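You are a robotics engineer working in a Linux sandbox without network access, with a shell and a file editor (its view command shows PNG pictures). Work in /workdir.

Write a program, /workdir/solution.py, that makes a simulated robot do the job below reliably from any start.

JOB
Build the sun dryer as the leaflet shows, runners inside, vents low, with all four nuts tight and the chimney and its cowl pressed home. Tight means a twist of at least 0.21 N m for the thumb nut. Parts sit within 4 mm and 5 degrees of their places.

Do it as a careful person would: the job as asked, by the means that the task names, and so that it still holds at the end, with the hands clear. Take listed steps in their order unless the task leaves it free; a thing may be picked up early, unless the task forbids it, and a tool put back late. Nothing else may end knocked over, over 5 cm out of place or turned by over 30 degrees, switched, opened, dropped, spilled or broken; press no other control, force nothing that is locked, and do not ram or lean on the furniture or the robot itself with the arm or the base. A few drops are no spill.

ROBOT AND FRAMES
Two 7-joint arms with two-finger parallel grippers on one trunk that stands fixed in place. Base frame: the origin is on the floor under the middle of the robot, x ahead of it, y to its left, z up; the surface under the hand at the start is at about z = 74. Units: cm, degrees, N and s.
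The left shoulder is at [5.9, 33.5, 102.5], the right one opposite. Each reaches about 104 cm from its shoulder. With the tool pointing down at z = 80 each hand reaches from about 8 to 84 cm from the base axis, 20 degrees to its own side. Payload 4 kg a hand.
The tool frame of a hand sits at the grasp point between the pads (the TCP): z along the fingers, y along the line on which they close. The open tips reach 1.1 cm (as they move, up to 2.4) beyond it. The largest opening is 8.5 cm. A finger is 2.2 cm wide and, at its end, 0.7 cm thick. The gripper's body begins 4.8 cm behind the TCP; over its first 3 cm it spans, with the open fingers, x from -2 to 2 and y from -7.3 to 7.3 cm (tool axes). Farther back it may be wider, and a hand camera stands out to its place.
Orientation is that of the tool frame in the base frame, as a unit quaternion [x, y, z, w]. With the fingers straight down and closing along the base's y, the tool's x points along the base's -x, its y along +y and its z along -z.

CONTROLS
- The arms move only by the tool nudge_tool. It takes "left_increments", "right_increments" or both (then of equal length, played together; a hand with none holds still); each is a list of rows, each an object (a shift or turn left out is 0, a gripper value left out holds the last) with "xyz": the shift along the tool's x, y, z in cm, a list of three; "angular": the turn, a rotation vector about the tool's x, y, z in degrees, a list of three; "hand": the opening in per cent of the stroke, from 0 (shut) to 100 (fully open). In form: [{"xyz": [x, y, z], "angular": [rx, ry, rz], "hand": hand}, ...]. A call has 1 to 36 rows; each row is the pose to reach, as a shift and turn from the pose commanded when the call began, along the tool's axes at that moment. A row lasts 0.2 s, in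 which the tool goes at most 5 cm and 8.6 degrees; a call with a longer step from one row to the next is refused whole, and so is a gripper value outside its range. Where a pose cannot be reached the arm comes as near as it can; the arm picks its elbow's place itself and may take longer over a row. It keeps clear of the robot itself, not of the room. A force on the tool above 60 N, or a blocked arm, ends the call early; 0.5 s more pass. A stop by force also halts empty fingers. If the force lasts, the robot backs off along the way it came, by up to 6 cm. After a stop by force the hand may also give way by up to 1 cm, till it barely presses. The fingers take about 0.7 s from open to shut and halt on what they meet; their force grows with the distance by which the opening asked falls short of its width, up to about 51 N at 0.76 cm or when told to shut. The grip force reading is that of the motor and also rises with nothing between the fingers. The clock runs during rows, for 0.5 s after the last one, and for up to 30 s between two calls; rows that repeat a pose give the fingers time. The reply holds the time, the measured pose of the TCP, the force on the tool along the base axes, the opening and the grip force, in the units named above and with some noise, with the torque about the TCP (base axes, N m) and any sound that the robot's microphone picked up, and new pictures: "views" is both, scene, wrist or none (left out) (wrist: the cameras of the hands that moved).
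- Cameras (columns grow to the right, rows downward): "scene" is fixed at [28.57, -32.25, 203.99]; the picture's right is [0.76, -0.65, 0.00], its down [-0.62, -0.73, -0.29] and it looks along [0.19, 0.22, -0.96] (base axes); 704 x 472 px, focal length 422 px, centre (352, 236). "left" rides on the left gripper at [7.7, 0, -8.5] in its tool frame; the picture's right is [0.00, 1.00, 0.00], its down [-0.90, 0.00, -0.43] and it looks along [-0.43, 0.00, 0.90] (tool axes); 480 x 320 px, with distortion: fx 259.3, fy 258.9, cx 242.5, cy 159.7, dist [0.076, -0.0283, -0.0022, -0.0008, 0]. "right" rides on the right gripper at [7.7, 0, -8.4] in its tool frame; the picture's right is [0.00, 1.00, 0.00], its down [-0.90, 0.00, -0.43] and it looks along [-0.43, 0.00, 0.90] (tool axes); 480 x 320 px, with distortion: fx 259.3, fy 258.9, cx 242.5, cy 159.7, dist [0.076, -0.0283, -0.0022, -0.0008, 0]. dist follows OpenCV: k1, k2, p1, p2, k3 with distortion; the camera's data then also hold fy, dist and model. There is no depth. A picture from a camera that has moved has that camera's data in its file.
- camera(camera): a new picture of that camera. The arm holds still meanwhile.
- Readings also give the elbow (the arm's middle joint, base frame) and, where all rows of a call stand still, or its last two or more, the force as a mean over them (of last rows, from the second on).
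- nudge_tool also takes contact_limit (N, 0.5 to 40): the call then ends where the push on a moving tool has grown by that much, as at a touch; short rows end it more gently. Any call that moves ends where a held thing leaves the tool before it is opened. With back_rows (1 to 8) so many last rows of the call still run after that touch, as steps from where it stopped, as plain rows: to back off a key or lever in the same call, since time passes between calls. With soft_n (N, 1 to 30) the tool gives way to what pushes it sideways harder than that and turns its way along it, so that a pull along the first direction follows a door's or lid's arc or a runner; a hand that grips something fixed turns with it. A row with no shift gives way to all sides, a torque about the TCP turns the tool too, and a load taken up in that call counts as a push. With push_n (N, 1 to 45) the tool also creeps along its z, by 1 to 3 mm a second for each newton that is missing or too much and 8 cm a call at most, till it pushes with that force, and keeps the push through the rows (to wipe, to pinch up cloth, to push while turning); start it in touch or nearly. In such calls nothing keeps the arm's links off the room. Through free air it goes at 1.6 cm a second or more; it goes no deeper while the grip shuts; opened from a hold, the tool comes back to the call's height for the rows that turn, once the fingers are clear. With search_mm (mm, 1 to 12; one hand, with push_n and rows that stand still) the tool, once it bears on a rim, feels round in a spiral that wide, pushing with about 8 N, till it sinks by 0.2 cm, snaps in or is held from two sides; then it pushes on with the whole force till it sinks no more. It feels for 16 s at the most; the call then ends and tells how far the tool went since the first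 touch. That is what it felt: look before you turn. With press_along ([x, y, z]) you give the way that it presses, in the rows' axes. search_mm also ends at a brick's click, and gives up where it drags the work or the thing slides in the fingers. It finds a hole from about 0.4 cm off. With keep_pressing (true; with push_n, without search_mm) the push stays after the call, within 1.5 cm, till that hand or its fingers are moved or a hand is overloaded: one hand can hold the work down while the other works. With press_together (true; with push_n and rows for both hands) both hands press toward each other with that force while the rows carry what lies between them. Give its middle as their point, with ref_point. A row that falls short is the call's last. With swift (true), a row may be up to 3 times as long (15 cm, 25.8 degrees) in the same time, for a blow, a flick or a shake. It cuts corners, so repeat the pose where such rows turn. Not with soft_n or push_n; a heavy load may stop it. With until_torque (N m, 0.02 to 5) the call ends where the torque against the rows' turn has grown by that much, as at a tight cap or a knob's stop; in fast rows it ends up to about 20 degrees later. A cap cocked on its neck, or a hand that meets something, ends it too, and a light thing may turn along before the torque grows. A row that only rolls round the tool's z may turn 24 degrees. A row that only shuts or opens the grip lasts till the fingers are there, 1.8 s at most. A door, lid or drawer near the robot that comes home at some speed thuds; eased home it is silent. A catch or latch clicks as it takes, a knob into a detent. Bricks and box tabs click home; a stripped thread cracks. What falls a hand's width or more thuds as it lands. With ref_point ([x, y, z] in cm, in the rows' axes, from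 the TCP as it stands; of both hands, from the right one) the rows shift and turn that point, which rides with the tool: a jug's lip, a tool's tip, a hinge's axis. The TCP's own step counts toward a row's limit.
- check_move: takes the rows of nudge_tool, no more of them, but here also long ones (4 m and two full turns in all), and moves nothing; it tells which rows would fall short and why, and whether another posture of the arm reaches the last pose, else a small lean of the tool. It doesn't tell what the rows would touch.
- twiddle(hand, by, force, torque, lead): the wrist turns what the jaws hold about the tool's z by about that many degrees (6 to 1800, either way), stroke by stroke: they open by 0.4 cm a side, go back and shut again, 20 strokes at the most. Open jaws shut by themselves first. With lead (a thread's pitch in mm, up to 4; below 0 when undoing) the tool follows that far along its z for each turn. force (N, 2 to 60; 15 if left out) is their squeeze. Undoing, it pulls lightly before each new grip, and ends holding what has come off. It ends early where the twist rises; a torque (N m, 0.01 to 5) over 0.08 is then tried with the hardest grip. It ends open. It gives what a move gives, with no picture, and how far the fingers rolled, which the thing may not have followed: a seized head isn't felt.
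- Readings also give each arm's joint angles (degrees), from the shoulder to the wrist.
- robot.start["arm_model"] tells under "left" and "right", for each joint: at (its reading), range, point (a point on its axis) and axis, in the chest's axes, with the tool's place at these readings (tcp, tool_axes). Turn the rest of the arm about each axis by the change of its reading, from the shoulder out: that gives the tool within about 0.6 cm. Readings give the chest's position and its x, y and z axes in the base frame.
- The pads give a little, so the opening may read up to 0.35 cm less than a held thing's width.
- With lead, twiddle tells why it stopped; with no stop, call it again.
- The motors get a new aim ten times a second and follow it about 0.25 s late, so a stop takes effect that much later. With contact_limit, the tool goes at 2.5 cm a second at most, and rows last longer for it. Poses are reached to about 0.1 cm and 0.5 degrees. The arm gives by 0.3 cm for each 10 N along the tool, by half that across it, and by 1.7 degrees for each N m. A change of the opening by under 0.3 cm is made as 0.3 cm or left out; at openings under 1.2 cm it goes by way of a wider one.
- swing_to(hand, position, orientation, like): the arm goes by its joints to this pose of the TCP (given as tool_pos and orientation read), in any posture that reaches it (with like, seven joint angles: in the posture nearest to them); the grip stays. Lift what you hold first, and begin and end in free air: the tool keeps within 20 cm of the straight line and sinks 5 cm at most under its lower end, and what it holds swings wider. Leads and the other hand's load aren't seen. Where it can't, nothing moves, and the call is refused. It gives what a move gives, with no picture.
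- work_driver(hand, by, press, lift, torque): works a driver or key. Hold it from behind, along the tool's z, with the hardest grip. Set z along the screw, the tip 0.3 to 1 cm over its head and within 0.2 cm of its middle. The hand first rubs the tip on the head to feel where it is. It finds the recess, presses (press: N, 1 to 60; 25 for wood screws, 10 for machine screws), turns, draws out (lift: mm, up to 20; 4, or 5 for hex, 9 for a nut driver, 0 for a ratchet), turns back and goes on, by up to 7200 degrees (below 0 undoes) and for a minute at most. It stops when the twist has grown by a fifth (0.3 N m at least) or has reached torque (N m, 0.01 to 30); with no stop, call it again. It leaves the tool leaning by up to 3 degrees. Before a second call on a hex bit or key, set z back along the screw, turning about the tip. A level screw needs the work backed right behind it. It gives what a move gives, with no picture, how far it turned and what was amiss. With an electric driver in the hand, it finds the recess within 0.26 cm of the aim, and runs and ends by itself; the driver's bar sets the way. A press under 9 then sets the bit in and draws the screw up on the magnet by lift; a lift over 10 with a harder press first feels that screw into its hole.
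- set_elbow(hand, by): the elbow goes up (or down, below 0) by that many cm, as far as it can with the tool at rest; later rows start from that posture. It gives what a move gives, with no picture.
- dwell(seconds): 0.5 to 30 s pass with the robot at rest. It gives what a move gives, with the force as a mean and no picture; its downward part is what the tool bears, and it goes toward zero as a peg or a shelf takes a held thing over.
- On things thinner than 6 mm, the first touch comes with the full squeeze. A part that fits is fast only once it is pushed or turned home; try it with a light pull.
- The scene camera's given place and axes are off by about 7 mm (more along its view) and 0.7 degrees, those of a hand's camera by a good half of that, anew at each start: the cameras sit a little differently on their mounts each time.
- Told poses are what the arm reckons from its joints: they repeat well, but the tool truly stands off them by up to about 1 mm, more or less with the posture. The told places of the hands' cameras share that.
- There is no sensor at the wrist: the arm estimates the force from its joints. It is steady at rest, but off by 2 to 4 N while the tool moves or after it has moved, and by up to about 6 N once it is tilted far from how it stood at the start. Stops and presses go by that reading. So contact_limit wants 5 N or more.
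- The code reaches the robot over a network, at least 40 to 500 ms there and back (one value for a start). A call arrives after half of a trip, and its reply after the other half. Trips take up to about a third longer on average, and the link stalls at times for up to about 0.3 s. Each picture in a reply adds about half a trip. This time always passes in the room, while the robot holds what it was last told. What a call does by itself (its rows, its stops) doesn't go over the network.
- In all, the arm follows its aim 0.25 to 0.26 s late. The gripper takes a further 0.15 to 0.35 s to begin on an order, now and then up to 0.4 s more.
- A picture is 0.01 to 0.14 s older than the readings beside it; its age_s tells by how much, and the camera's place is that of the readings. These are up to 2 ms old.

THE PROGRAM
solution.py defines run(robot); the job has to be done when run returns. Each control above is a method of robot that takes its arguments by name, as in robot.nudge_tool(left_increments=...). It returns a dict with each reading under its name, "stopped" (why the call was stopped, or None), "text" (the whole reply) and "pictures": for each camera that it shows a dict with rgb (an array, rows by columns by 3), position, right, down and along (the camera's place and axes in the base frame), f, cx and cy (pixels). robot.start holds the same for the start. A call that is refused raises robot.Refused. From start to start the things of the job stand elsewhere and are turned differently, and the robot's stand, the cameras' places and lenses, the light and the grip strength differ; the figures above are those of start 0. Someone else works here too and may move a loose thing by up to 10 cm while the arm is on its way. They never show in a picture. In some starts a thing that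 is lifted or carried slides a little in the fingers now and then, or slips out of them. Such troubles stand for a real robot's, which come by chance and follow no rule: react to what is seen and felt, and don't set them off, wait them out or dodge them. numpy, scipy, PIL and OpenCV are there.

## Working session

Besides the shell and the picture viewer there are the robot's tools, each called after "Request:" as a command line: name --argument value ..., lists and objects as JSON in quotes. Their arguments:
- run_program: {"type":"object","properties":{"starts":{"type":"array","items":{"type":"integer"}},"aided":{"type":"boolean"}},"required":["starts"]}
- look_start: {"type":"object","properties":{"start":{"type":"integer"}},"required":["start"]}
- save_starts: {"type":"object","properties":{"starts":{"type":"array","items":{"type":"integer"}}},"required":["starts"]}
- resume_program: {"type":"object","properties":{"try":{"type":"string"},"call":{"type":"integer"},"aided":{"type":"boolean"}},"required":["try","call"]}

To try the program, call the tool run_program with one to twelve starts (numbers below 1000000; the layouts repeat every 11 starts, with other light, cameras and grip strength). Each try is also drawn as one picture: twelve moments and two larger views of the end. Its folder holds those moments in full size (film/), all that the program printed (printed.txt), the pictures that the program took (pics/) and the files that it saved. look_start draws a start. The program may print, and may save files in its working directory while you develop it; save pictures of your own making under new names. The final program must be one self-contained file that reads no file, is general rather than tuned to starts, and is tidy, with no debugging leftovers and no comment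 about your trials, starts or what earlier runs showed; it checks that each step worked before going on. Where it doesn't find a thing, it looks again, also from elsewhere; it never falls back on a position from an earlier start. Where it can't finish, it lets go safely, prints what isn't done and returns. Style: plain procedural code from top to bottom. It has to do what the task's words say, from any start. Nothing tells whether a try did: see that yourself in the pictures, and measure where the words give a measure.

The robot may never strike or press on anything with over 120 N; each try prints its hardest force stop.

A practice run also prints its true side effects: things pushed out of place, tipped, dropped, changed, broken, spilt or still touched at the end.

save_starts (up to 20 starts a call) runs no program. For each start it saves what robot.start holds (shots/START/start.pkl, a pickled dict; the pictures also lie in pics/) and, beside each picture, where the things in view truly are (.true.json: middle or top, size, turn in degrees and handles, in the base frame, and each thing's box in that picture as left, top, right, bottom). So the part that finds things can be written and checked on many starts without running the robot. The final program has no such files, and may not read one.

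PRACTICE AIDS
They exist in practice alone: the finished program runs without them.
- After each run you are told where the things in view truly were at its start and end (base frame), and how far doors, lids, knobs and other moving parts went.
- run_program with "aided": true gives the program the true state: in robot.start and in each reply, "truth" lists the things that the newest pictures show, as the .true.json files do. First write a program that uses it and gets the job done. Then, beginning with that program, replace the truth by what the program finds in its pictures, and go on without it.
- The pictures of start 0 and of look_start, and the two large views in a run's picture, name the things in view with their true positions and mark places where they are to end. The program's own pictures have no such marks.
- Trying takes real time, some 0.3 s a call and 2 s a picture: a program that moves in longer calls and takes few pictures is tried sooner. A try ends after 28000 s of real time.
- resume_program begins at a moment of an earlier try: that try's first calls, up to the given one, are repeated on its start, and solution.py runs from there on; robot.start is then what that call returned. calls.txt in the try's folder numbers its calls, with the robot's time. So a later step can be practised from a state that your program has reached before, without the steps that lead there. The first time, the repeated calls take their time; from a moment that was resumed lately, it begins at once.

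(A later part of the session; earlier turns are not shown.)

```bash
cd /workdir; cat dev/src/40_vision.py dev/src/45_search.py dev/src/47_strays.py
```

```text
# ---------------------------------------------------------------- measuring in pictures
# A shot is a picture with the tool's pose. A thing is a dict with its shape, its pose and, while it is carried,
# the hand that holds it; the pose is then in the frame of that tool.

CONTRAST = np.array([[0.3, 0.3, 0.2], [1.0, -1.0, 0.0], [0.35, 0.35, -0.7]], np.float32)


def among(thing, things):
    return any(thing is other for other in things)


def without(things, left_out):
    return [thing for thing in things if not among(thing, left_out)]


def told_pose(picture):
    return frame(picture["position"], np.array(picture["along"]), np.array(picture["right"]))


def make_shot(hand, picture, tools, widths):
    rgb = picture["rgb"].astype(np.float32)
    lens = (picture["f"], picture.get("fy", picture["f"]), picture["cx"], picture["cy"], *picture.get("dist", np.zeros(5)))
    return {"hand": hand, "rgb": rgb, "contrast": cv2.GaussianBlur(rgb @ CONTRAST.T, (0, 0), 0.6), "lens": lens,
            "told": tools[hand] @ S["mount"][hand], "tools": tools, "widths": widths, "wobble": np.eye(4)}


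def eye_pose(shot):
    return shot["told"] @ S["mount error"][shot["hand"]] @ shot["wobble"]


def to_pixels(shot, points):
    """Pixels of points in the camera's frame; those out of sight land outside the picture."""
    fx, fy, cx, cy, k1, k2, p1, p2, k3 = shot["lens"]
    depth = np.maximum(points[..., 2], 1e-3)
    x, y = points[..., 0] / depth, points[..., 1] / depth
    r2 = x * x + y * y
    radial = np.where(r2 < 2, 1 + r2 * (k1 + r2 * (k2 + r2 * k3)), 1e3)
    return np.stack([fx * (x * radial + 2 * p1 * x * y + p2 * (r2 + 2 * x * x)) + cx - 0.5,
                     fy * (y * radial + 2 * p2 * x * y + p1 * (r2 + 2 * y * y)) + cy - 0.5], -1)


def project(shot, points):
    return to_pixels(shot, apply(inv(eye_pose(shot)), points))


def inside(shot, pixels, margin):
    rows, columns = shot["rgb"].shape[:2]
    return (pixels > margin).all(-1) & (pixels < np.array([columns, rows]) - 1 - margin).all(-1)


def sample(image, pixels):
    grid = pixels.astype(np.float32).reshape(len(pixels), -1, 2)
    values = cv2.remap(image, grid, None, cv2.INTER_LINEAR, borderMode=cv2.BORDER_REPLICATE)
    return values.reshape(pixels.shape[:-1] + image.shape[2:])


def pose_in(shot, thing):
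    return shot["tools"][thing["hand"]] @ thing["pose"] if thing.get("hand") else thing["pose"]


def hidden(shot, points, things, grow=0.1):
    """Which points are hidden by these things or by the hands."""
    eye = eye_pose(shot)[:3, 3]
    screens = [(pose_in(shot, thing), thing["shape"], grow) for thing in things]
    screens += [(tool, hand_shape(shot["widths"][hand], hand != shot["hand"]), 0.1) for hand, tool in shot["tools"].items()]
    result = np.zeros(len(points), bool)
    for pose, body, margin in screens:
        back = inv(pose)
        own_points, own_eye = apply(back, points), apply(back, eye)
        behind = ~result & blocked(own_points, own_eye, body["bounds"], margin)
        if behind.any():
            result[behind] = blocked(own_points[behind], own_eye, body["solids"], margin)
    return result


def visible_edges(shot, thing, others):
    """The thing's edge samples that the shot shows: points and tangents in its frame, and which are outlines."""
    pose = pose_in(shot, thing)
    eye = apply(inv(pose), eye_pose(shot)[:3, 3])
    rows = thing["shape"]["edges"]
    points, tangents, radius = rows[:, :3].copy(), rows[:, 3:6], rows[:, 12]
    limb = radius != 0
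    if limb.any():
        to_eye = (eye - points[limb]) * [1, 1, 0]
        cos = np.minimum(np.abs(radius[limb]) / np.maximum(np.linalg.norm(to_eye, axis=1), 1e-6), 1)[:, None]
        points[limb] += (np.abs(radius[limb, None]) * cos * unit(to_eye)
                         + radius[limb, None] * np.sqrt(1 - cos ** 2) * np.cross(Z, unit(to_eye)))
    sight = unit(eye - points)
    facing = np.stack([(rows[:, 6:9] * sight).sum(1), (rows[:, 9:12] * sight).sum(1)], 1)
    outline = limb | ((facing.max(1) > 0.05) & (facing.min(1) <= 0.03))
    keep = (outline | (facing.min(1) > 0.25)) & (np.abs((tangents * sight).sum(1)) < 0.98)
    keep &= inside(shot, project(shot, apply(pose, points)), 5)
    if keep.any():
        keep[keep] = ~blocked(points[keep], eye, thing["shape"]["solids"], -0.02)
        keep[keep] = ~hidden(shot, apply(pose, points[keep] + 0.3 * sight[keep]), without(others, [thing]))
    return points[keep], tangents[keep], outline[keep]


def match_edges(shot, pixels, normals, reach):
    """For each pixel the offset along its normal to the likeliest edge, and that edge's contrast."""
    steps = np.arange(-reach - 1, reach + 1.01, 0.5)
    along = np.stack([-normals[:, 1], normals[:, 0]], 1)
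    grid = (pixels[:, None, None] + steps[None, :, None, None] * normals[:, None, None]
            + np.array([-1, 0, 1])[None, None, :, None] * along[:, None, None])
    profile = sample(shot["contrast"], grid).mean(2)
    slope = np.linalg.norm(profile[:, 2:] - profile[:, :-2], axis=2)
    peak = (slope[:, 1:-1] >= slope[:, :-2]) & (slope[:, 1:-1] >= slope[:, 2:])
    score = peak * np.sqrt(slope[:, 1:-1]) * np.exp(-0.5 * (steps[2:-2] / (0.8 * reach)) ** 2)
    best, row = score.argmax(1) + 1, np.arange(len(pixels))
    before, top, after = slope[row, best - 1], slope[row, best], slope[row, best + 1]
    fine = np.clip(0.5 * (before - after) / np.minimum(before - 2 * top + after, -1e-6), -1, 1)
    return steps[best + 1] + 0.5 * fine, top * (score.max(1) > 0)


def edge_terms(shot, thing, samples, reach):
    """Offsets of the matched edges, their contrast, the points in the camera's frame and how the offsets change as these move."""
    points, tangents, _ = samples
    view = inv(eye_pose(shot)) @ pose_in(shot, thing)
    seen = apply(view, points)
    pixels = to_pixels(shot, seen)
    along = unit(to_pixels(shot, seen + 0.01 * tangents @ view[:3, :3].T) - pixels)
    normals = np.stack([along[:, 1], -along[:, 0]], 1)
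    slope = np.stack([((to_pixels(shot, seen + 0.001 * axis) - pixels) * normals).sum(1) for axis in (X, Y, Z)], 1) / 0.001
    return *match_edges(shot, pixels, normals, reach), seen, slope


def leverage(points, slope, pivot):
    """How the offsets change as the points are shifted along and turned about the pivot's axes."""
    slope = slope @ pivot[:3, :3]
    return np.c_[slope, np.cross(apply(inv(pivot), points), slope)]


def fit(shots, loose, others=(), reaches=(8, 5, 3, 2, 2), wobble=None, mount=None, anchors=()):
    """Moves rigid groups of things, given as (things, play), till their edges lie on those in the shots.

    A play is how far a pose may be off, along and about the axes of the table or of the tool that holds it. With
    wobble each shot's camera but the first may be off by such a play too, and with mount the cameras on their mounts.
    Anchors are measured but stay put. Each thing notes the share of its outline that was seen.
    """
    blocks = [(group, play, np.eye(4) if group[0].get("hand") else shift(group[0]["pose"][:3, 3])) for group, play in loose]
    blocks += [([shot], wobble, None) for shot in shots[1:] if wobble] + [([hand], mount, None) for hand in HANDS if mount]
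    stiffness = np.array([1 / np.maximum(np.r_[play[:3], np.radians(play[3:])], 1e-5) ** 2 for _, play, _ in blocks]).ravel()
    things = list({id(thing): thing for group in [anchors] + [group for group, _ in loose] for thing in group}.values())
    others = without(others, things) + things
    drift = np.zeros(len(stiffness))
    for round_, reach in enumerate(reaches):
        if round_ % 2 == 0:
            pairs = [(shot, thing, visible_edges(shot, thing, others)) for shot in shots for thing in things
                     if not among(thing, shot.get("disregard", ()))]
        rows, offsets, weights = [], [], []
        found = {id(thing): np.zeros(3) for thing in things}
        for shot, thing, samples in pairs:
            if not len(outline := samples[2]):
                continue
            offset, contrast, seen, slope = edge_terms(shot, thing, samples, reach)
            row = np.zeros((len(offset), len(blocks), 6))
            for i, (group, _, pivot) in enumerate(blocks):
                if among(thing, group):
                    row[:, i] = leverage(seen, slope, inv(eye_pose(shot)) @ pose_in(shot, {**thing, "pose": pivot}))
                elif group == [shot["hand"]] or (among(shot, group) and thing.get("hand") != shot["hand"]):
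                    row[:, i] = -leverage(seen, slope, np.eye(4))
            rows.append(row.reshape(len(offset), -1))
            offsets.append(offset)
            weights.append(np.clip((contrast - 1.5) / 8, 0, 1) * np.where(outline, 1, 0.5 if reach <= 3 else 0.1))
            contrast = contrast * (np.abs(offset) < 1)
            found[id(thing)] += (outline & (contrast > 3)).sum(), outline.sum(), np.clip(contrast / 4 - 1, -0.6, 1).sum()
        for thing, (matched, shown, support) in zip(things, found.values()):
            thing.update(seen=matched / (shown + 4), shown=shown, support=support)
        if not rows or not blocks:
            break
        rows, offsets, weights = np.vstack(rows), np.concatenate(offsets), np.concatenate(weights)
        step = np.zeros(len(stiffness))
        for scale in np.geomspace(0.6 * reach, 0.2 * reach, 6):
            weight = weights / (1 + ((offsets - rows @ step) / scale) ** 2) ** 2 * 4 / reach ** 2
            step = np.linalg.solve((rows.T * weight) @ rows + np.diag(stiffness), (rows.T * weight) @ offsets - stiffness * drift)
        drift += step
        for (group, _, pivot), change in zip(blocks, map(twist, step.reshape(-1, 6))):
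            for member in group:
                if pivot is not None:
                    member["pose"] = pivot @ change @ inv(pivot) @ member["pose"]
                elif member in HANDS:
                    S["mount error"][member] = S["mount error"][member] @ change
                else:
                    member["wobble"] = member["wobble"] @ change


def share_seen(things):
    return np.average([thing["seen"] for thing in things], weights=[thing["shown"] + 0.1 for thing in things])


# ---------------------------------------------------------------- searching in pictures

CELL = 0.4
WORK_AREA = (20, 100, -88, 60)


def colour_classes(shot):
    """Each pixel's colour, judged against the green of the table; -1 where a hand is in the way."""
    if "colours" not in shot:
        rgb = cv2.GaussianBlur(shot["rgb"], (0, 0), 0.7)[::2, ::2] + 1
        green = (rgb[..., 1] > 1.12 * rgb[..., 0]) & (rgb[..., 1] > 1.08 * rgb[..., 2])
        if green.mean() > 0.08:
            S["green"][shot["hand"]] = np.median(rgb[green], 0)
        tone = np.log(rgb / S["green"][shot["hand"]])
        warm, yellow, bright = tone[..., 0] - tone[..., 1], tone[..., 1] - tone[..., 2], tone.mean(2)
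        grey = (warm > 0.15) & (warm < 0.36) & (yellow < -0.1)
        colours = np.select([(warm > 0.85) & (bright > -1.4), grey & (bright < -0.15), grey, warm < 0.36, yellow > 1.6 * (warm - 0.46)],
                            [RED, BLACK, WHITE, PLAIN, LIGHT], DARK)
        fx, fy, cx, cy, *distortion = shot["lens"]
        pixels = 2.0 * np.indices(colours.shape)[::-1].reshape(2, -1).T + 0.5
        rays = cv2.undistortPoints(pixels[:, None], np.array([[fx, 0, cx], [0, fy, cy], [0, 0, 1]]), np.array(distortion))[:, 0]
        shot["far"] = apply(eye_pose(shot), 90 * np.c_[rays, np.ones(len(rays))]).reshape(rgb.shape)
        covered = hidden(shot, shot["far"][::2, ::2].reshape(-1, 3), []).reshape(colours[::2, ::2].shape)
        shot["colours"] = np.where(np.kron(ndimage.binary_dilation(covered), np.ones((2, 2))), -1, colours)
    return shot["colours"]


def unexplained(shot, colour, known):
    """Two layers: the pixels of this colour that no known thing accounts for, and the pixels that have a say."""
    colours = colour_classes(shot)
    left_over = colours == colour
    for thing in known:
        solids, back = thing["shape"]["solids"], inv(pose_in(shot, thing))
        solids = solids[np.isin(solids[:, 7], (colour, PLAIN))]
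        if len(solids):
            left_over[left_over] = ~blocked(apply(back, shot["far"][left_over]), apply(back, eye_pose(shot)[:3, 3]), solids, 0.4)
    return np.stack([left_over, left_over | ((colours != colour) & (colours >= 0))], -1).astype(np.float32)


def evidence(shots, layers, grid, height):
    """For each cell of the grid, how well the shots agree that the colour is there at that height."""
    points = np.concatenate([grid, np.full(grid.shape[:2] + (1,), height)], -1)
    total = np.zeros(grid.shape, np.float32)
    for shot, layer in zip(shots, layers):
        total += cv2.remap(layer, project(shot, points).astype(np.float32) / 2, None, cv2.INTER_LINEAR)
    return ((total[..., 0] + 0.05) / (total[..., 1] + 0.1)) ** 2


def cells(x0, x1, y0, y1):
    return np.stack(np.meshgrid(np.arange(x0, x1, CELL), np.arange(y0, y1, CELL)), -1)


def find_table(shots):
    """The outline of the green table top."""
    grid = cells(*WORK_AREA)
    green = evidence(shots, [unexplained(shot, PLAIN, []) for shot in shots], grid, S["table"]) > 0.8
    S["table top"] = cv2.convexHull(grid[ndimage.binary_opening(green, np.ones((7, 7)))].astype(np.float32))


def inside_table(point):
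    return cv2.pointPolygonTest(S["table top"], (float(point[0]), float(point[1])), True)


def main_colour(thing):
    solids = thing["shape"]["solids"]
    return np.bincount(solids[:, 7].astype(int), solids[:, 3:6].prod(1) * (solids[:, 7] != PLAIN)).argmax()


def matches(shots, group, known, area, yaws, count):
    """The likeliest ways in which a rigid group may have been slid over the table, by its main colour, with scores."""
    colour = main_colour(group[0])
    bodies = [(thing["pose"], thing["shape"]["solids"][thing["shape"]["solids"][:, 7] == colour]) for thing in group]
    spots = np.vstack([apply(pose, corners(row)) for pose, solids in bodies for row in solids])
    middle = (spots.min(0) + spots.max(0))[:2] / 2
    half = int((np.linalg.norm(spots[:, :2] - middle, axis=1).max() + 2.5) / CELL)
    own = CELL * np.stack(np.meshgrid(*2 * [np.arange(-half, half + 1)]), -1) + middle
    heights = np.linspace(min(spots[:, 2].max(), S["table"] + 14) - 0.1, spots[:, 2].min() + 0.1, 2 + min(12, int(np.ptp(spots[:, 2]))))
    slices = [np.any([distances(apply(inv(pose), np.c_[own.reshape(-1, 2), np.full(own.size // 2, z)]), solids) < 0.1
                      for pose, solids in bodies], 0) for z in heights]
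    wide = np.flatnonzero(np.sum(slices, 1) > 0.6 * np.sum(slices, 1).max())
    layers = [unexplained(shot, colour, known) for shot in shots]
    grid = cells(*(np.array(area) + half * CELL * np.array([-1, 1, -1, 1])))
    sections = []
    for i in wide[np.unique(np.linspace(0, 0.7 * len(wide), 3).astype(int))]:
        body = slices[i].reshape(own.shape[:2])
        filled = body | (ndimage.binary_closing(body, np.ones((9, 9))) & (body.sum() * CELL ** 2 > 30))
        outside = ndimage.distance_transform_edt(~filled) * CELL
        band = (outside > 0.7) & (outside < 2)
        sections.append((evidence(shots, layers, grid, heights[i]), (body / body.sum() - band / band.sum()).astype(np.float32)))
    scores = [np.mean([cv2.filter2D(seen, -1, cv2.warpAffine(pattern, cv2.getRotationMatrix2D((half, half), -yaw, 1), pattern.shape))
                       for seen, pattern in sections], 0)[half:-half, half:-half] for yaw in yaws]
    best, best_yaw, grid = np.max(scores, 0), np.array(yaws)[np.argmax(scores, 0)], grid[half:-half, half:-half]
    found = []
    while len(found) < count and best.max() > max([0.15] + [0.6 * score for _, score in found]):
        cell = np.unravel_index(best.argmax(), best.shape)
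        if inside_table(grid[cell]) > -0.5:
            found.append((shift(*grid[cell], 0) @ turn(Z, best_yaw[cell]) @ shift(*-middle, 0), float(best[cell])))
        best[np.linalg.norm(grid - grid[cell], axis=2) < 2.5] = -1
    return found


def lying(kind, tilt, floor=0.0):
    """The pose in which a thing of this kind touches the table, or a floor above it, tipped by so many degrees."""
    pose = turn(Y, tilt)
    return raised(pose, S["table"] + floor - apply(pose, SHAPES[kind]["points"])[:, 2].min())


def tipped(thing):
    return angle(where(thing)[:3, 2], Z)


def middle_of(things):
    return np.mean([apply(where(thing), thing["shape"]["middle"]) for thing in things], 0)


def lowest_point(thing):
    return apply(where(thing), thing["shape"]["points"])[:, 2].min()


def floor_under(point):
    """The height of the table, or of the highest known thing, at this place."""
    column = np.r_[point[:2], S["table"]] + np.outer(np.arange(0, 17, 0.1), Z)
    inside_ = np.any([distances(apply(inv(where(thing)), column), thing["shape"]["solids"]) < 0.06 for thing in S["things"]], 0)
    return column[inside_, 2].max(initial=S["table"])


def on_its_side(thing):
    return 20 < tipped(thing) < 160


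def variants(thing):
    """The poses of the thing that its colours do not tell from the one that it has."""
    if "rack" in thing and thing["kind"] != "post":
        return [thing["pose"] @ shift(0, y, 0) @ turn(X, lean) for y in (0, -0.5, 0.5) for lean in (0, -3.5, 3.5, -7, 7)]
    pivot = shift(middle_of([thing]))
    spins = range(0, 360, {"post": 90, "lid": 180, "leaflet": 180}.get(thing["kind"], 360))
    ends = (0, 180) if on_its_side(thing) else (0,)
    return [pivot @ turn(Z, yaw) @ inv(pivot) @ thing["pose"] @ turn(Z, spin) for yaw in ends for spin in spins]


def play_of(thing):
    """How far a thing that has been found may be from where it is taken to be."""
    if "rack" in thing:
        return 0.4, 0.4, 0.005, 1.5, 1.5, 3
    rise, tilt = (0.1, 1) if "stray" in thing else (0.01, 0.3) if thing["kind"] in SMALL_PARTS else (0.005, 0.1)
    return (0.7, 0.7, rise, tilt, tilt, 20) if thing["kind"] in SMALL_PARTS else (1, 1, rise, tilt, tilt, 4)


def merit(thing):
    """How well a thing that has been fitted accounts for the edges in the pictures."""
    return thing["support"] + 40 * thing["seen"]


def measure(shots, thing, reaches=(7, 5, 3, 2, 1.5)):
    """Fits a thing on the table to the shots, in each of its variants. Gives the share of its outline that was seen."""
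    trials = [{**thing, "pose": pose} for pose in variants(thing)]
    for trial in trials:
        fit(shots, [([trial], play_of(thing))], without(S["things"], [thing]), reaches)
    thing.update(max(trials, key=lambda trial: merit(trial) + 3 * (trial is trials[0])))
    return thing["seen"]


def locate(shots, group, area=WORK_AREA, count=3):
    """Searches the area for a group of things that rest in a usual way and gives them their poses. Says whether they were found."""
    everything, known = S["things"], without(S["things"], group)
    S["things"], kind = known, group[0]["kind"]
    rests = [[thing["pose"] for thing in group]]
    if len(group) == 1 and "rack" not in group[0]:
        floors = (0, STAND_HEIGHT) if kind == "nut" else (0,)
        rests = [[lying(kind, tilt, floor)] for floor in floors for tilt in REST_TILTS.get(kind, (0,))[:2]]
    best = (0, None)
    for poses in rests:
        start = [{**thing, "pose": pose} for thing, pose in zip(group, poses)]
        yaws = range(0, 360, 4) if kind not in SMALL_PARTS else range(0, 360, 12) if on_its_side(start[0]) else [0]
        for move, score in matches(shots, start, known, area, yaws, count):
            trial = [{**thing, "pose": move @ thing["pose"]} for thing in start]
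            if len(trial) > 1:
                fit(shots, [(trial, (1, 1, 0.005, 0.1, 0.1, 4))], known, (9, 7, 5, 3, 2, 1.5))
                if not trial[0].get("placed"):
                    fit(shots, [([thing], (0.1, 0.1, 0.005, 2, 2, 0.5)) for thing in trial], known, (4, 3, 2, 1.5))
            else:
                measure(shots, trial[0], (9, 7, 5, 3, 2, 1.5))
            overlap = min(gap_between(a["pose"], a["shape"], where(b), b["shape"]) for a in trial for b in known)
            if len(trial) > 1 or "rack" in trial[0] or lowest_point(trial[0]) < floor_under(middle_of(trial)) + 0.5:
                best = max(best, (share_seen(trial) + 0.5 * score + min(overlap + 0.6, 0), trial), key=lambda choice: choice[0])
    S["things"] = everything
    if best[0] > 0.75:
        for thing, trial in zip(group, best[1]):
            thing.update(trial, certainty=best[0])
    return best[0] > 0.75


# ---------------------------------------------------------------- things that have fallen or been moved

QUARTER_TURNS = [turn(way) for way in Rotation.create_group("O").as_rotvec(degrees=True)]
ADRIFT = (1, 1, 1, 8, 8, 8)


@functools.cache
def surface(kind, count=200):
    """Points all over a thing, from its middle, and their normals scaled by the area that each stands for."""
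    solids, bounds = SHAPES[kind]["solids"], SHAPES[kind]["bounds"][0]
    solids = solids[(solids[:, 7] != PLAIN) | (kind in SMALL_PARTS)]
    cloud = bounds[:3] + (bounds[3:6] + 0.1) * (2 * qmc.Halton(3, scramble=False).random(30000) - 1)
    skin = np.abs(distances(cloud, solids) - 0.05) < 0.05
    points = cloud[skin][:count]
    normals = unit(np.stack([distances(points + 0.01 * axis, solids) - distances(points, solids) for axis in (X, Y, Z)], 1))
    return points - SHAPES[kind]["middle"], normals * skin.mean() * (2 * bounds[3:6] + 0.2).prod() / 0.1 / len(points)


def foreground(shot, colour, known):
    """For each pixel how much it speaks for a thing of this main colour, or below zero against it."""
    own, counts = np.moveaxis(unexplained(shot, colour, known), 2, 0)
    eye, rim = eye_pose(shot)[:3, 3], S["table top"][:, 0]
    rays = shot["far"] - eye
    ground = eye + rays * (S["table"] - eye[2]) / np.minimum(rays[..., 2:], -1)
    inward = (np.roll(rim, -1, 0) - rim)[:, ::-1] * [-1, 1]
    on_table = (ground[..., :2] @ inward.T > (rim * inward).sum(1)).all(2)
    strange = on_table & (colour_classes(shot) > PLAIN)
    strange[strange] = ~hidden(shot, ground[strange], known, 0.6)
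    return cv2.GaussianBlur((on_table * np.select([own > 0, strange], [1, 0.4], -0.5 * counts)).astype(np.float32), (0, 0), 1)


def in_view(shots, layers, points):
    return [cv2.remap(layer, project(shot, points).astype(np.float32) / 2, None, cv2.INTER_LINEAR) for shot, layer in zip(shots, layers)]


def coverage(shots, layers, kind, middles, turns):
    """How much of the foreground, in square cm, a thing covers at each of these places and orientations."""
    points, normals = (part @ turns.as_matrix().transpose(0, 2, 1) for part in surface(kind))
    points += middles[:, None]
    total = -20 * np.maximum(S["table"] - 0.3 - points[..., 2].min(1), 0)
    for shot, values in zip(shots, in_view(shots, layers, points)):
        sights = eye_pose(shot)[:3, 3] - points
        facing = np.maximum(np.einsum("npi,npi->np", normals, sights), 0)
        total += (values * facing * 30 ** 2 / np.maximum(np.linalg.norm(sights, axis=2), 16) ** 3).sum(1) / len(shots)
    return total


def silhouette_search(shots, layers, kind, area):
    """Climbs from many guesses toward the poses that cover the foreground best. Gives a few middles and orientations."""
    dice = np.random.default_rng(0)
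    spots = dice.uniform((*area[::2], S["table"]), (*area[1::2], S["table"] + 17), (400, 400, 3))
    agreement = np.sum(in_view(shots, layers, spots), 0).ravel() + dice.uniform(0, 0.5 * len(shots), 400 * 400)
    middles, turns = spots.reshape(-1, 3)[np.argsort(-agreement)[:120]], Rotation.random(120, random_state=dice)
    size = np.linalg.norm(SHAPES[kind]["bounds"][0, 3:6])
    for scale, keep in zip(np.geomspace(1, 0.05, 30), np.geomspace(120, 4, 30).astype(int)):
        count, brood = len(middles), min(1500 // len(middles), 60)
        steps = dice.normal(size=(count, brood, 6)) * dice.uniform(size=(count, brood, 1)) * scale * (np.arange(brood) > 0)[:, None]
        middles = np.repeat(middles, brood, 0) + (0.5 + 0.3 * size) * steps.reshape(-1, 6)[:, :3]
        turns = Rotation.from_rotvec(0.8 * steps.reshape(-1, 6)[:, 3:]) * turns[np.repeat(np.arange(count), brood)]
        scores = coverage(shots, layers, kind, middles, turns)
        fittest = np.arange(count) * brood + scores.reshape(count, brood).argmax(1)
        fittest = fittest[np.argsort(-scores[fittest])[:keep]]
        middles, turns = middles[fittest], turns[fittest]
    return middles, turns


def locate_stray(shots, thing, area):
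    """Searches the area for a thing that may lie in any way and on anything. Says whether it was found."""
    kind, known = thing["kind"], without(S["things"], [thing])
    layers = [foreground(shot, main_colour(thing), known) for shot in shots]
    middles, turns = silhouette_search(shots, layers, kind, area)
    if kind in SMALL_PARTS:
        lays = [turn(Z, yaw) @ turn(Y, tilt) for tilt in REST_TILTS[kind] for yaw in range(0, 360, 30 if tilt % 180 else 360)]
    else:
        lays = [turn(turns[0].as_rotvec(degrees=True)) @ quarter for quarter in QUARTER_TURNS]
        lays = [lay for lay in lays if kind not in FLAT_PARTS or lay[2, 2] > 0]
    cover = coverage(shots, layers, kind, np.tile(middles[0], (len(lays), 1)), Rotation.from_matrix(np.array(lays)[:, :3, :3]))
    trials = [make_thing(kind, shift(middles[0]) @ lays[i] @ shift(-thing["shape"]["middle"]))
              for i in np.flatnonzero((cover > 0.7 * cover.max()) | (kind in SMALL_PARTS))]
    for trial in trials:
        fit(shots, [([trial], (1, 1, 1, 1, 1, 20) if kind in SMALL_PARTS else ADRIFT)], known, (13, 9, 7, 5, 3, 2, 1.5))
    best = max(trials, key=merit, default={"seen": 0})
    log('stray',kind,len(shots),cover.max().round(1),[('%.2f/%.0f/%.0f'%(t['seen'],t['support'],tipped(t))) for t in sorted(trials,key=merit)[::-1][:5]],best.get('pose',np.eye(4))[:3,3],len(trials))
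    if best["seen"] > 0.5:
        thing.update(best, stray=True)
        thing.pop("rack", None)
    return best["seen"] > 0.5
```

```bash
cd /workdir; cat dev/src/50_arm.py
```

```text
# ---------------------------------------------------------------- the arms

JOINT_LIMITS = np.array([175, 126, 175, 145, 175, 117, 175.0])
MIRROR = {"left": np.eye(4), "right": np.diag([1.0, -1, 1, 1])}


def learn_arms(start):
    """Takes the shoulder's place and the links' lengths from the arm model; the right arm mirrors the left."""
    model = start["arm_model"]["left"]
    points = np.array(model["point"])
    S["shoulder"] = points[0] * [1, 1, 0] + np.array(start["chest position"]) + points[1] * Z
    S["links"] = [np.linalg.norm(a - b) for a, b in ((points[1], points[3]), (points[3], points[5]), (points[5], model["tcp"]))]


def spin(axis, degrees):
    return Rotation.from_rotvec(np.outer(degrees, axis), degrees=True).as_matrix()


def forward(hand, joints):
    """Tool poses for rows of joint angles, and the shoulder, elbow, wrist and TCP for each."""
    q = np.atleast_2d(joints)
    upper = spin(Z, -q[:, 0]) @ spin(Y, q[:, 1])
    fore = upper @ spin(Z, q[:, 2]) @ spin(Y, q[:, 3])
    tool = fore @ spin(Z, q[:, 4]) @ spin(Y, q[:, 5]) @ spin(Z, q[:, 6] + 180)
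    links = [np.tile(S["shoulder"], (len(q), 1))] + [length * axes[:, :, 2] for length, axes in zip(S["links"], (upper, fore, tool))]
    line = np.cumsum(np.stack(links, 1), 1)
    poses = np.tile(np.eye(4), (len(q), 1, 1))
    poses[:, :3, :3], poses[:, :3, 3] = tool, line[:, 3]
    return MIRROR[hand] @ poses @ MIRROR[hand], line @ MIRROR[hand][:3, :3]


@functools.lru_cache(maxsize=20000)
def postures(hand, entries):
    """Joint angles that reach the pose with these entries, for a range of elbow places, and how awkward each is."""
    pose = MIRROR[hand] @ np.reshape(entries, (4, 4)) @ MIRROR[hand]
    upper, fore, tool = S["links"]
    to_wrist = pose[:3, 3] - tool * pose[:3, 2] - S["shoulder"]
    reach = np.linalg.norm(to_wrist)
    if not 25 < reach < upper + fore - 0.6:
        return np.zeros((0, 7)), np.zeros(0)
    bend = np.degrees(np.arccos((reach ** 2 - upper ** 2 - fore ** 2) / (2 * upper * fore)))
    lift = np.arccos((upper ** 2 + reach ** 2 - fore ** 2) / (2 * upper * reach))
    up, inward, ahead = frame(np.zeros(3), to_wrist, Z)[:3, :3].T
    swivel = np.arange(-10, 76, 5.0)
    elbow = np.cos(lift) * ahead + np.sin(lift) * (np.outer(np.cos(np.radians(swivel)), up) - np.outer(np.sin(np.radians(swivel)), inward))
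    q1, q2 = -np.degrees(np.arctan2(elbow[:, 1], elbow[:, 0])), np.degrees(np.arccos(elbow[:, 2]))
    axes = spin(Z, -q1) @ spin(Y, q2)
    forearm = np.einsum("nji,nj->ni", axes, to_wrist - upper * elbow)
    q3, q4 = np.degrees(np.arctan2(forearm[:, 1], forearm[:, 0])), np.full(len(swivel), bend)
    wrist = (axes @ spin(Z, q3) @ spin(Y, q4)).transpose(0, 2, 1) @ pose[:3, :3] @ np.diag([-1, -1, 1])
    q = np.c_[q1, q2, q3, q4, np.degrees(np.c_[np.arctan2(wrist[:, 1, 2], wrist[:, 0, 2]), np.arccos(wrist[:, 2, 2].clip(-1, 1)),
                                               np.arctan2(wrist[:, 2, 1], -wrist[:, 2, 0])])]
    room = np.c_[JOINT_LIMITS - np.abs(q), q[:, 5] - 5, q[:, 3] - 5]
    cost = ((swivel - 10) / 40) ** 2 + (np.maximum(0, 1 - room / [25, 20, 25, 20, 40, 20, 45, 25, 30]) ** 2).sum(1) * 3
    cost += max(0, (16 + np.degrees(lift) - angle(to_wrist, Z)) / 10) ** 2  # an upright upper arm may flip over
    fine = (room > 5).all(1)
    return q[fine], cost[fine]


def best_posture(hand, pose, near=None):
    """The easiest joint angles for the pose (close to near, if given) and their cost; None if it is out of reach."""
    q, cost = postures(hand, tuple(pose.round(4).flat))
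    if near is not None and len(q):
        cost = cost + 1e3 * (np.abs(q - near).max(1) > 100)
    return (q[cost.argmin()], cost.min()) if len(q) and cost.min() < 1e3 else (None, np.inf)


def strain(hand, poses):
    """How awkward the arm is at worst along these neighbouring poses; infinite where it cannot follow them."""
    q, worst = None, 0
    for pose in poses:
        q, cost = best_posture(hand, pose, q)
        worst = max(worst, cost)
        if q is None:
            break
    return worst


def command(name, **arguments):
    try:
        reply = getattr(S["robot"], name)(**arguments)
    except S["robot"].Refused as refusal:
        raise Trouble(f"{name} was refused: {refusal}") from None
    if "left_tool_pos" in reply:
        S["readings"] = reply
    S["heard"] += reply["text"].partition("heard:")[2].partition("\n")[0]
    return reply


def reading(hand, name):
    return np.array(S["readings"][f"{hand}_{name}"], float)


def opening_of(hand):
    return float(reading(hand, "grip_width"))


def tool_pose(hand):
    pose = shift(reading(hand, "tool_pos"))
    pose[:3, :3] = Rotation.from_quat(reading(hand, "orientation")).as_matrix()
    return pose


def held(hand):
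    return next((thing for thing in S["things"] if thing.get("hand") == hand), None)


def where(thing):
    return tool_pose(thing["hand"]) @ thing["pose"] if thing.get("hand") else thing["pose"]


def gap_between(pose_a, shape_a, pose_b, shape_b):
    """The distance between two shapes, if it is under a few cm."""
    gap = 99
    relative = inv(pose_a) @ pose_b
    for move, mine, theirs in ((relative, shape_a, shape_b), (inv(relative), shape_b, shape_a)):
        points = apply(move, theirs["points"])
        near = ((points > mine["points"].min(0) - 4) & (points < mine["points"].max(0) + 4)).all(1)
        if near.any():
            gap = min(gap, distances(points[near], mine["solids"]).min())
    return gap


def clearance(hand, pose, width, load=None, ignore=(), with_other_hand=False):
    """The room that the hand, and a load given as (pose in the tool, shape), have at this pose."""
    obstacles = [(where(thing), thing["shape"]) for thing in without(S["things"], ignore) if thing.get("hand") != hand]
    if with_other_hand:
        obstacles.append((tool_pose(OTHER[hand]), hand_shape(opening_of(OTHER[hand]))))
    middles = np.array([apply(place, body["bounds"][0, :3]) for place, body in obstacles])
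    halves = np.array([np.abs(place[:3, :3]) @ body["bounds"][0, 3:6] for place, body in obstacles])
    gap = 99
    for place, body in [(pose, hand_shape(width))] + ([(pose @ load[0], load[1])] if load else []):
        points = apply(place, body["points"])
        low, high = points.min(0), points.max(0)
        gap = min(gap, low[2] - S["table"])
        for i in np.flatnonzero(((middles - halves < high + 3) & (middles + halves > low - 3)).all(1)):
            gap = min(gap, gap_between(place, body, *obstacles[i]))
    return gap


def room_from_other_arm(hand, joints, other_joints=None):
    """Roughly the least gap between this arm, at any of these postures, and the other one, as it stands or as given."""
    def beads(side, q):
        poses, line = forward(side, q)
        points = [line[:, i] + (line[:, i + 1] - line[:, i]) * share for i in range(3) for share in (0.25, 0.5, 0.75, 1)]
        points += [poses[:, :3, :] @ point for point in ((6, 0, -10, 1), (4, 0, -16, 1), (0, 3.5, -5, 1), (0, -3.5, -5, 1))]
        return np.concatenate(points)
    mine, theirs = beads(hand, joints), beads(OTHER[hand], reading(OTHER[hand], "joint angles") if other_joints is None else other_joints)
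    return np.linalg.norm(mine[:, None] - theirs[None], axis=2).min() - 11


def between(start, goal, step=4.0, degrees=7.5):
    """Poses in even steps along the straight way; the last is the goal."""
    distance, turned = apart(start, goal)
    count = int(max(1, np.ceil(distance / step), np.ceil(turned / degrees)))
    way = rotvec(inv(start) @ goal)
    return [shift((goal[:3, 3] - start[:3, 3]) * i / count) @ start @ turn(way, i / count) for i in range(1, count + 1)]


def follow(hand, poses, width=None, **options):
    """Runs the tool through the poses. Gives the reason if it was stopped on the way."""
    while len(poses):
        back = inv(tool_pose(hand))
        poses = [pose for a, b in zip([tool_pose(hand)] + poses, poses) for pose in between(a, b, 4.9, 8.4)]
        rows = []
        for pose in poses[:36]:
            if rows and np.linalg.norm(rotvec(back @ pose)) > 165:
                break
            rows.append({"xyz": (back @ pose)[:3, 3].tolist(), "angular": rotvec(back @ pose).tolist()})
            if width is not None:
                rows[-1]["hand"] = float(np.clip(100 * width / FULL_OPENING, 0, 100))
        stopped = command("nudge_tool", **{hand + "_increments": rows}, **options)["stopped"]
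        if stopped:
            return stopped
        poses = poses[len(rows):]
    return None


def move(hand, goal, step=4.0, degrees=7.5, **options):
    return follow(hand, between(tool_pose(hand), goal, step, degrees), **options)


def set_opening(hand, width):
    move(hand, tool_pose(hand), width=width)
    return opening_of(hand)


def joint_way(hand, start, start_joints, goal, goal_joints):
    """Tool poses in row-sized steps as the joints go evenly from one posture to the other, and those postures."""
    shares = np.linspace(0, 1, 241)
    joints = start_joints + np.outer(shares, goal_joints - start_joints)
    poses, _ = forward(hand, joints)
    slip = inv(poses[0]) @ start
    travel = np.linalg.norm(np.diff(poses[:, :3, 3], axis=0), axis=1) / 4.3
    turning = Rotation.from_matrix(poses[:-1, :3, :3].transpose(0, 2, 1) @ poses[1:, :3, :3]).magnitude() / np.radians(7.6)
    progress = np.r_[0, np.cumsum(np.maximum(travel, turning))]
    count = int(progress[-1] + apart(poses[0], start)[0] / 2) + 1
    picks = np.minimum(np.searchsorted(progress, progress[-1] * np.arange(1, count) / count), 240)
    return [poses[i] @ twist(untwist(slip) * (1 - shares[i])) for i in picks] + [goal], joints[list(picks) + [240]]


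def overhead(hand, pose, height, joints):
    """A pose above this one at that height, drawn in toward the shoulder as far as need be, and its posture."""
    if pose[2, 3] >= height:
        return pose, joints
    inward = (apply(MIRROR[hand], S["shoulder"]) - pose[:3, 3]) * [1, 1, 0]
    for pull in (0, 2, 4, 7, 10, 14):
        above = shift(unit(inward) * pull) @ raised(pose, height - pose[2, 3])
        q, _ = best_posture(hand, above, joints)
        if q is not None:
            return above, q
    return None, None


def paced(hand, poses, width, load, needed):
    """The way through the poses, with short steps where there is little room; None if there is less than needed."""
    legs, room = list(zip(poses, poses[1:])), []
    for a, b in legs:
        room.append(min(clearance(hand, pose, width, load, with_other_hand=True) for pose in between(a, b, 2.5, 5)))
        if room[-1] < needed:
            return None
    return [pose for i, (a, b) in enumerate(legs) for pose in (between(a, b, 1.5, 4) if min(room[max(i - 1, 0):i + 2]) < 3 else [b])]


def plan_way(hand, goal, width):
    """A free way to the goal: the poses up, across and down, the posture across and the room left to the other arm."""
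    start, start_joints = tool_pose(hand), reading(hand, "joint angles")
    goal_joints, _ = best_posture(hand, goal)
    if goal_joints is None:
        return None
    if start_joints[1] < 0 and abs(start_joints[2]) > 90:
        start_joints[:3] = start_joints[0] % 360 - 180, -start_joints[1], start_joints[2] % 360 - 180
    thing = held(hand)
    load = (thing["pose"], thing["shape"]) if thing else None
    room = np.array([clearance(hand, end, width, load) for end in (start, goal)])
    highest = max(start[2, 3], goal[2, 3])
    heights = [0, highest] + [z for z in S["table"] + np.arange(14, 46, 3.0) if z > highest + 1]
    for margin, height in itertools.product((2.0, 0.2), heights):
        needed = np.minimum(margin, room - 0.15)
        (first, q1), (second, q2) = overhead(hand, start, height, start_joints), overhead(hand, goal, height, goal_joints)
        if first is None or second is None or (load and height < highest):
            continue
        across, joints = joint_way(hand, first, q1, second, q2)
        across = paced(hand, [first] + across, width, load, 2.0)
        up = across and ([] if first is start else paced(hand, [start] + between(start, first), width, load, needed[0]))
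        down = across and ([] if second is goal else paced(hand, [second] + between(second, goal), width, load, needed[1]))
        if up is not None and down is not None:
            return (up, across, down), q2, room_from_other_arm(hand, np.vstack([joints, goal_joints]))
    return None


def travel(hand, goal, width=None, make_way=True):
    """Takes the tool to the goal, round everything that is known; the other arm makes way if it has to."""
    if twisted(hand) and not held(hand):
        park(hand)
    if width and width < opening_of(hand) - 0.5 and clearance(hand, goal, opening_of(hand)) < 2:
        set_opening(hand, width)
    widest = max(opening_of(hand), width or 0)
    plan = plan_way(hand, goal, widest)
    if (plan is None or plan[2] < 4) and make_way and not parked(OTHER[hand]):
        park(OTHER[hand])
        plan = plan_way(hand, goal, widest)
    if plan is None or plan[2] < 0:
        raise Trouble(f"no free way for the {hand} hand")
    (up, across, down), posture, _ = plan
    stopped = follow(hand, up + across + down, width)
    if not stopped and not arrived(hand, goal):
        stopped = swing(hand, across[-1], posture) or follow(hand, down)
    if stopped or not arrived(hand, goal):
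        raise Trouble(f"the {hand} hand did not get there ({stopped})")


def arrived(hand, goal):
    distance, turned = apart(tool_pose(hand), goal)
    return distance < 0.6 and turned < 2


def twisted(hand):
    """Whether the elbow has wandered far from where the plans take it to be."""
    planned, _ = best_posture(hand, tool_pose(hand))
    return planned is not None and abs(planned[2] - reading(hand, "joint angles")[2]) > 65


def swing(hand, goal, posture):
    return command("swing_to", hand=hand, position=goal[:3, 3].tolist(), like=posture.tolist(),
                   orientation=Rotation.from_matrix(goal[:3, :3]).as_quat().tolist())["stopped"]


def parking_place(hand):
    return apply(MIRROR[hand], (48, 46, S["table"] + 32))


def parked(hand):
    return np.linalg.norm(tool_pose(hand)[:3, 3] - parking_place(hand)) < 3


def park(hand):
    """Puts the hand high up on its own side, turned no more than it need be."""
    roll = reading(hand, "joint angles")[6]
    choices = [shift(parking_place(hand)) @ turn(Z, yaw) @ DOWN for yaw in range(0, 360, 20)]
    choices = [(pose, *best_posture(hand, pose)) for pose in choices]
    goal = min(choices, key=lambda c: np.inf if c[1] is None else c[2] + abs(c[1][6] - roll) / 90)[0]
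    plan = plan_way(hand, goal, opening_of(hand))
    if plan is None:
        move(hand, raised(tool_pose(hand), 8), contact_limit=12)
        plan = plan_way(hand, goal, opening_of(hand))
    if plan is None or follow(hand, sum(plan[0], [])) or ((twisted(hand) or not arrived(hand, goal)) and swing(hand, goal, plan[1])):
        raise Trouble(f"the {hand} hand cannot get out of the way")


def photo(hand):
    picture = command("camera", camera=hand)["pictures"][hand]
    S["last shot"][hand] = make_shot(hand, picture, {side: tool_pose(side) for side in HANDS}, {side: opening_of(side) for side in HANDS})
    return S["last shot"][hand]


def viewpoint(hand, target, distance, yaw, dip):
    """The tool pose from which the hand's camera looks at the target, heading by yaw and dip degrees downward."""
    axes = (turn(Z, yaw) @ turn(Y, dip))[:3, :3]
    return frame(target - distance * axes[:, 0], axes[:, 0], axes[:, 1]) @ inv(S["mount"][hand])


def begin(robot):
    start = robot.start
    S.update(robot=robot, readings=start, things=[], table=74.0, heard="")
    learn_arms(start)
    S["mount"] = {hand: inv(tool_pose(hand)) @ told_pose(start["pictures"][hand]) for hand in HANDS}
    S["mount error"] = {hand: np.eye(4) for hand in HANDS}
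    S["last shot"] = {}
    S["green"] = {hand: np.array([98.0, 122, 95]) for hand in HANDS}
```

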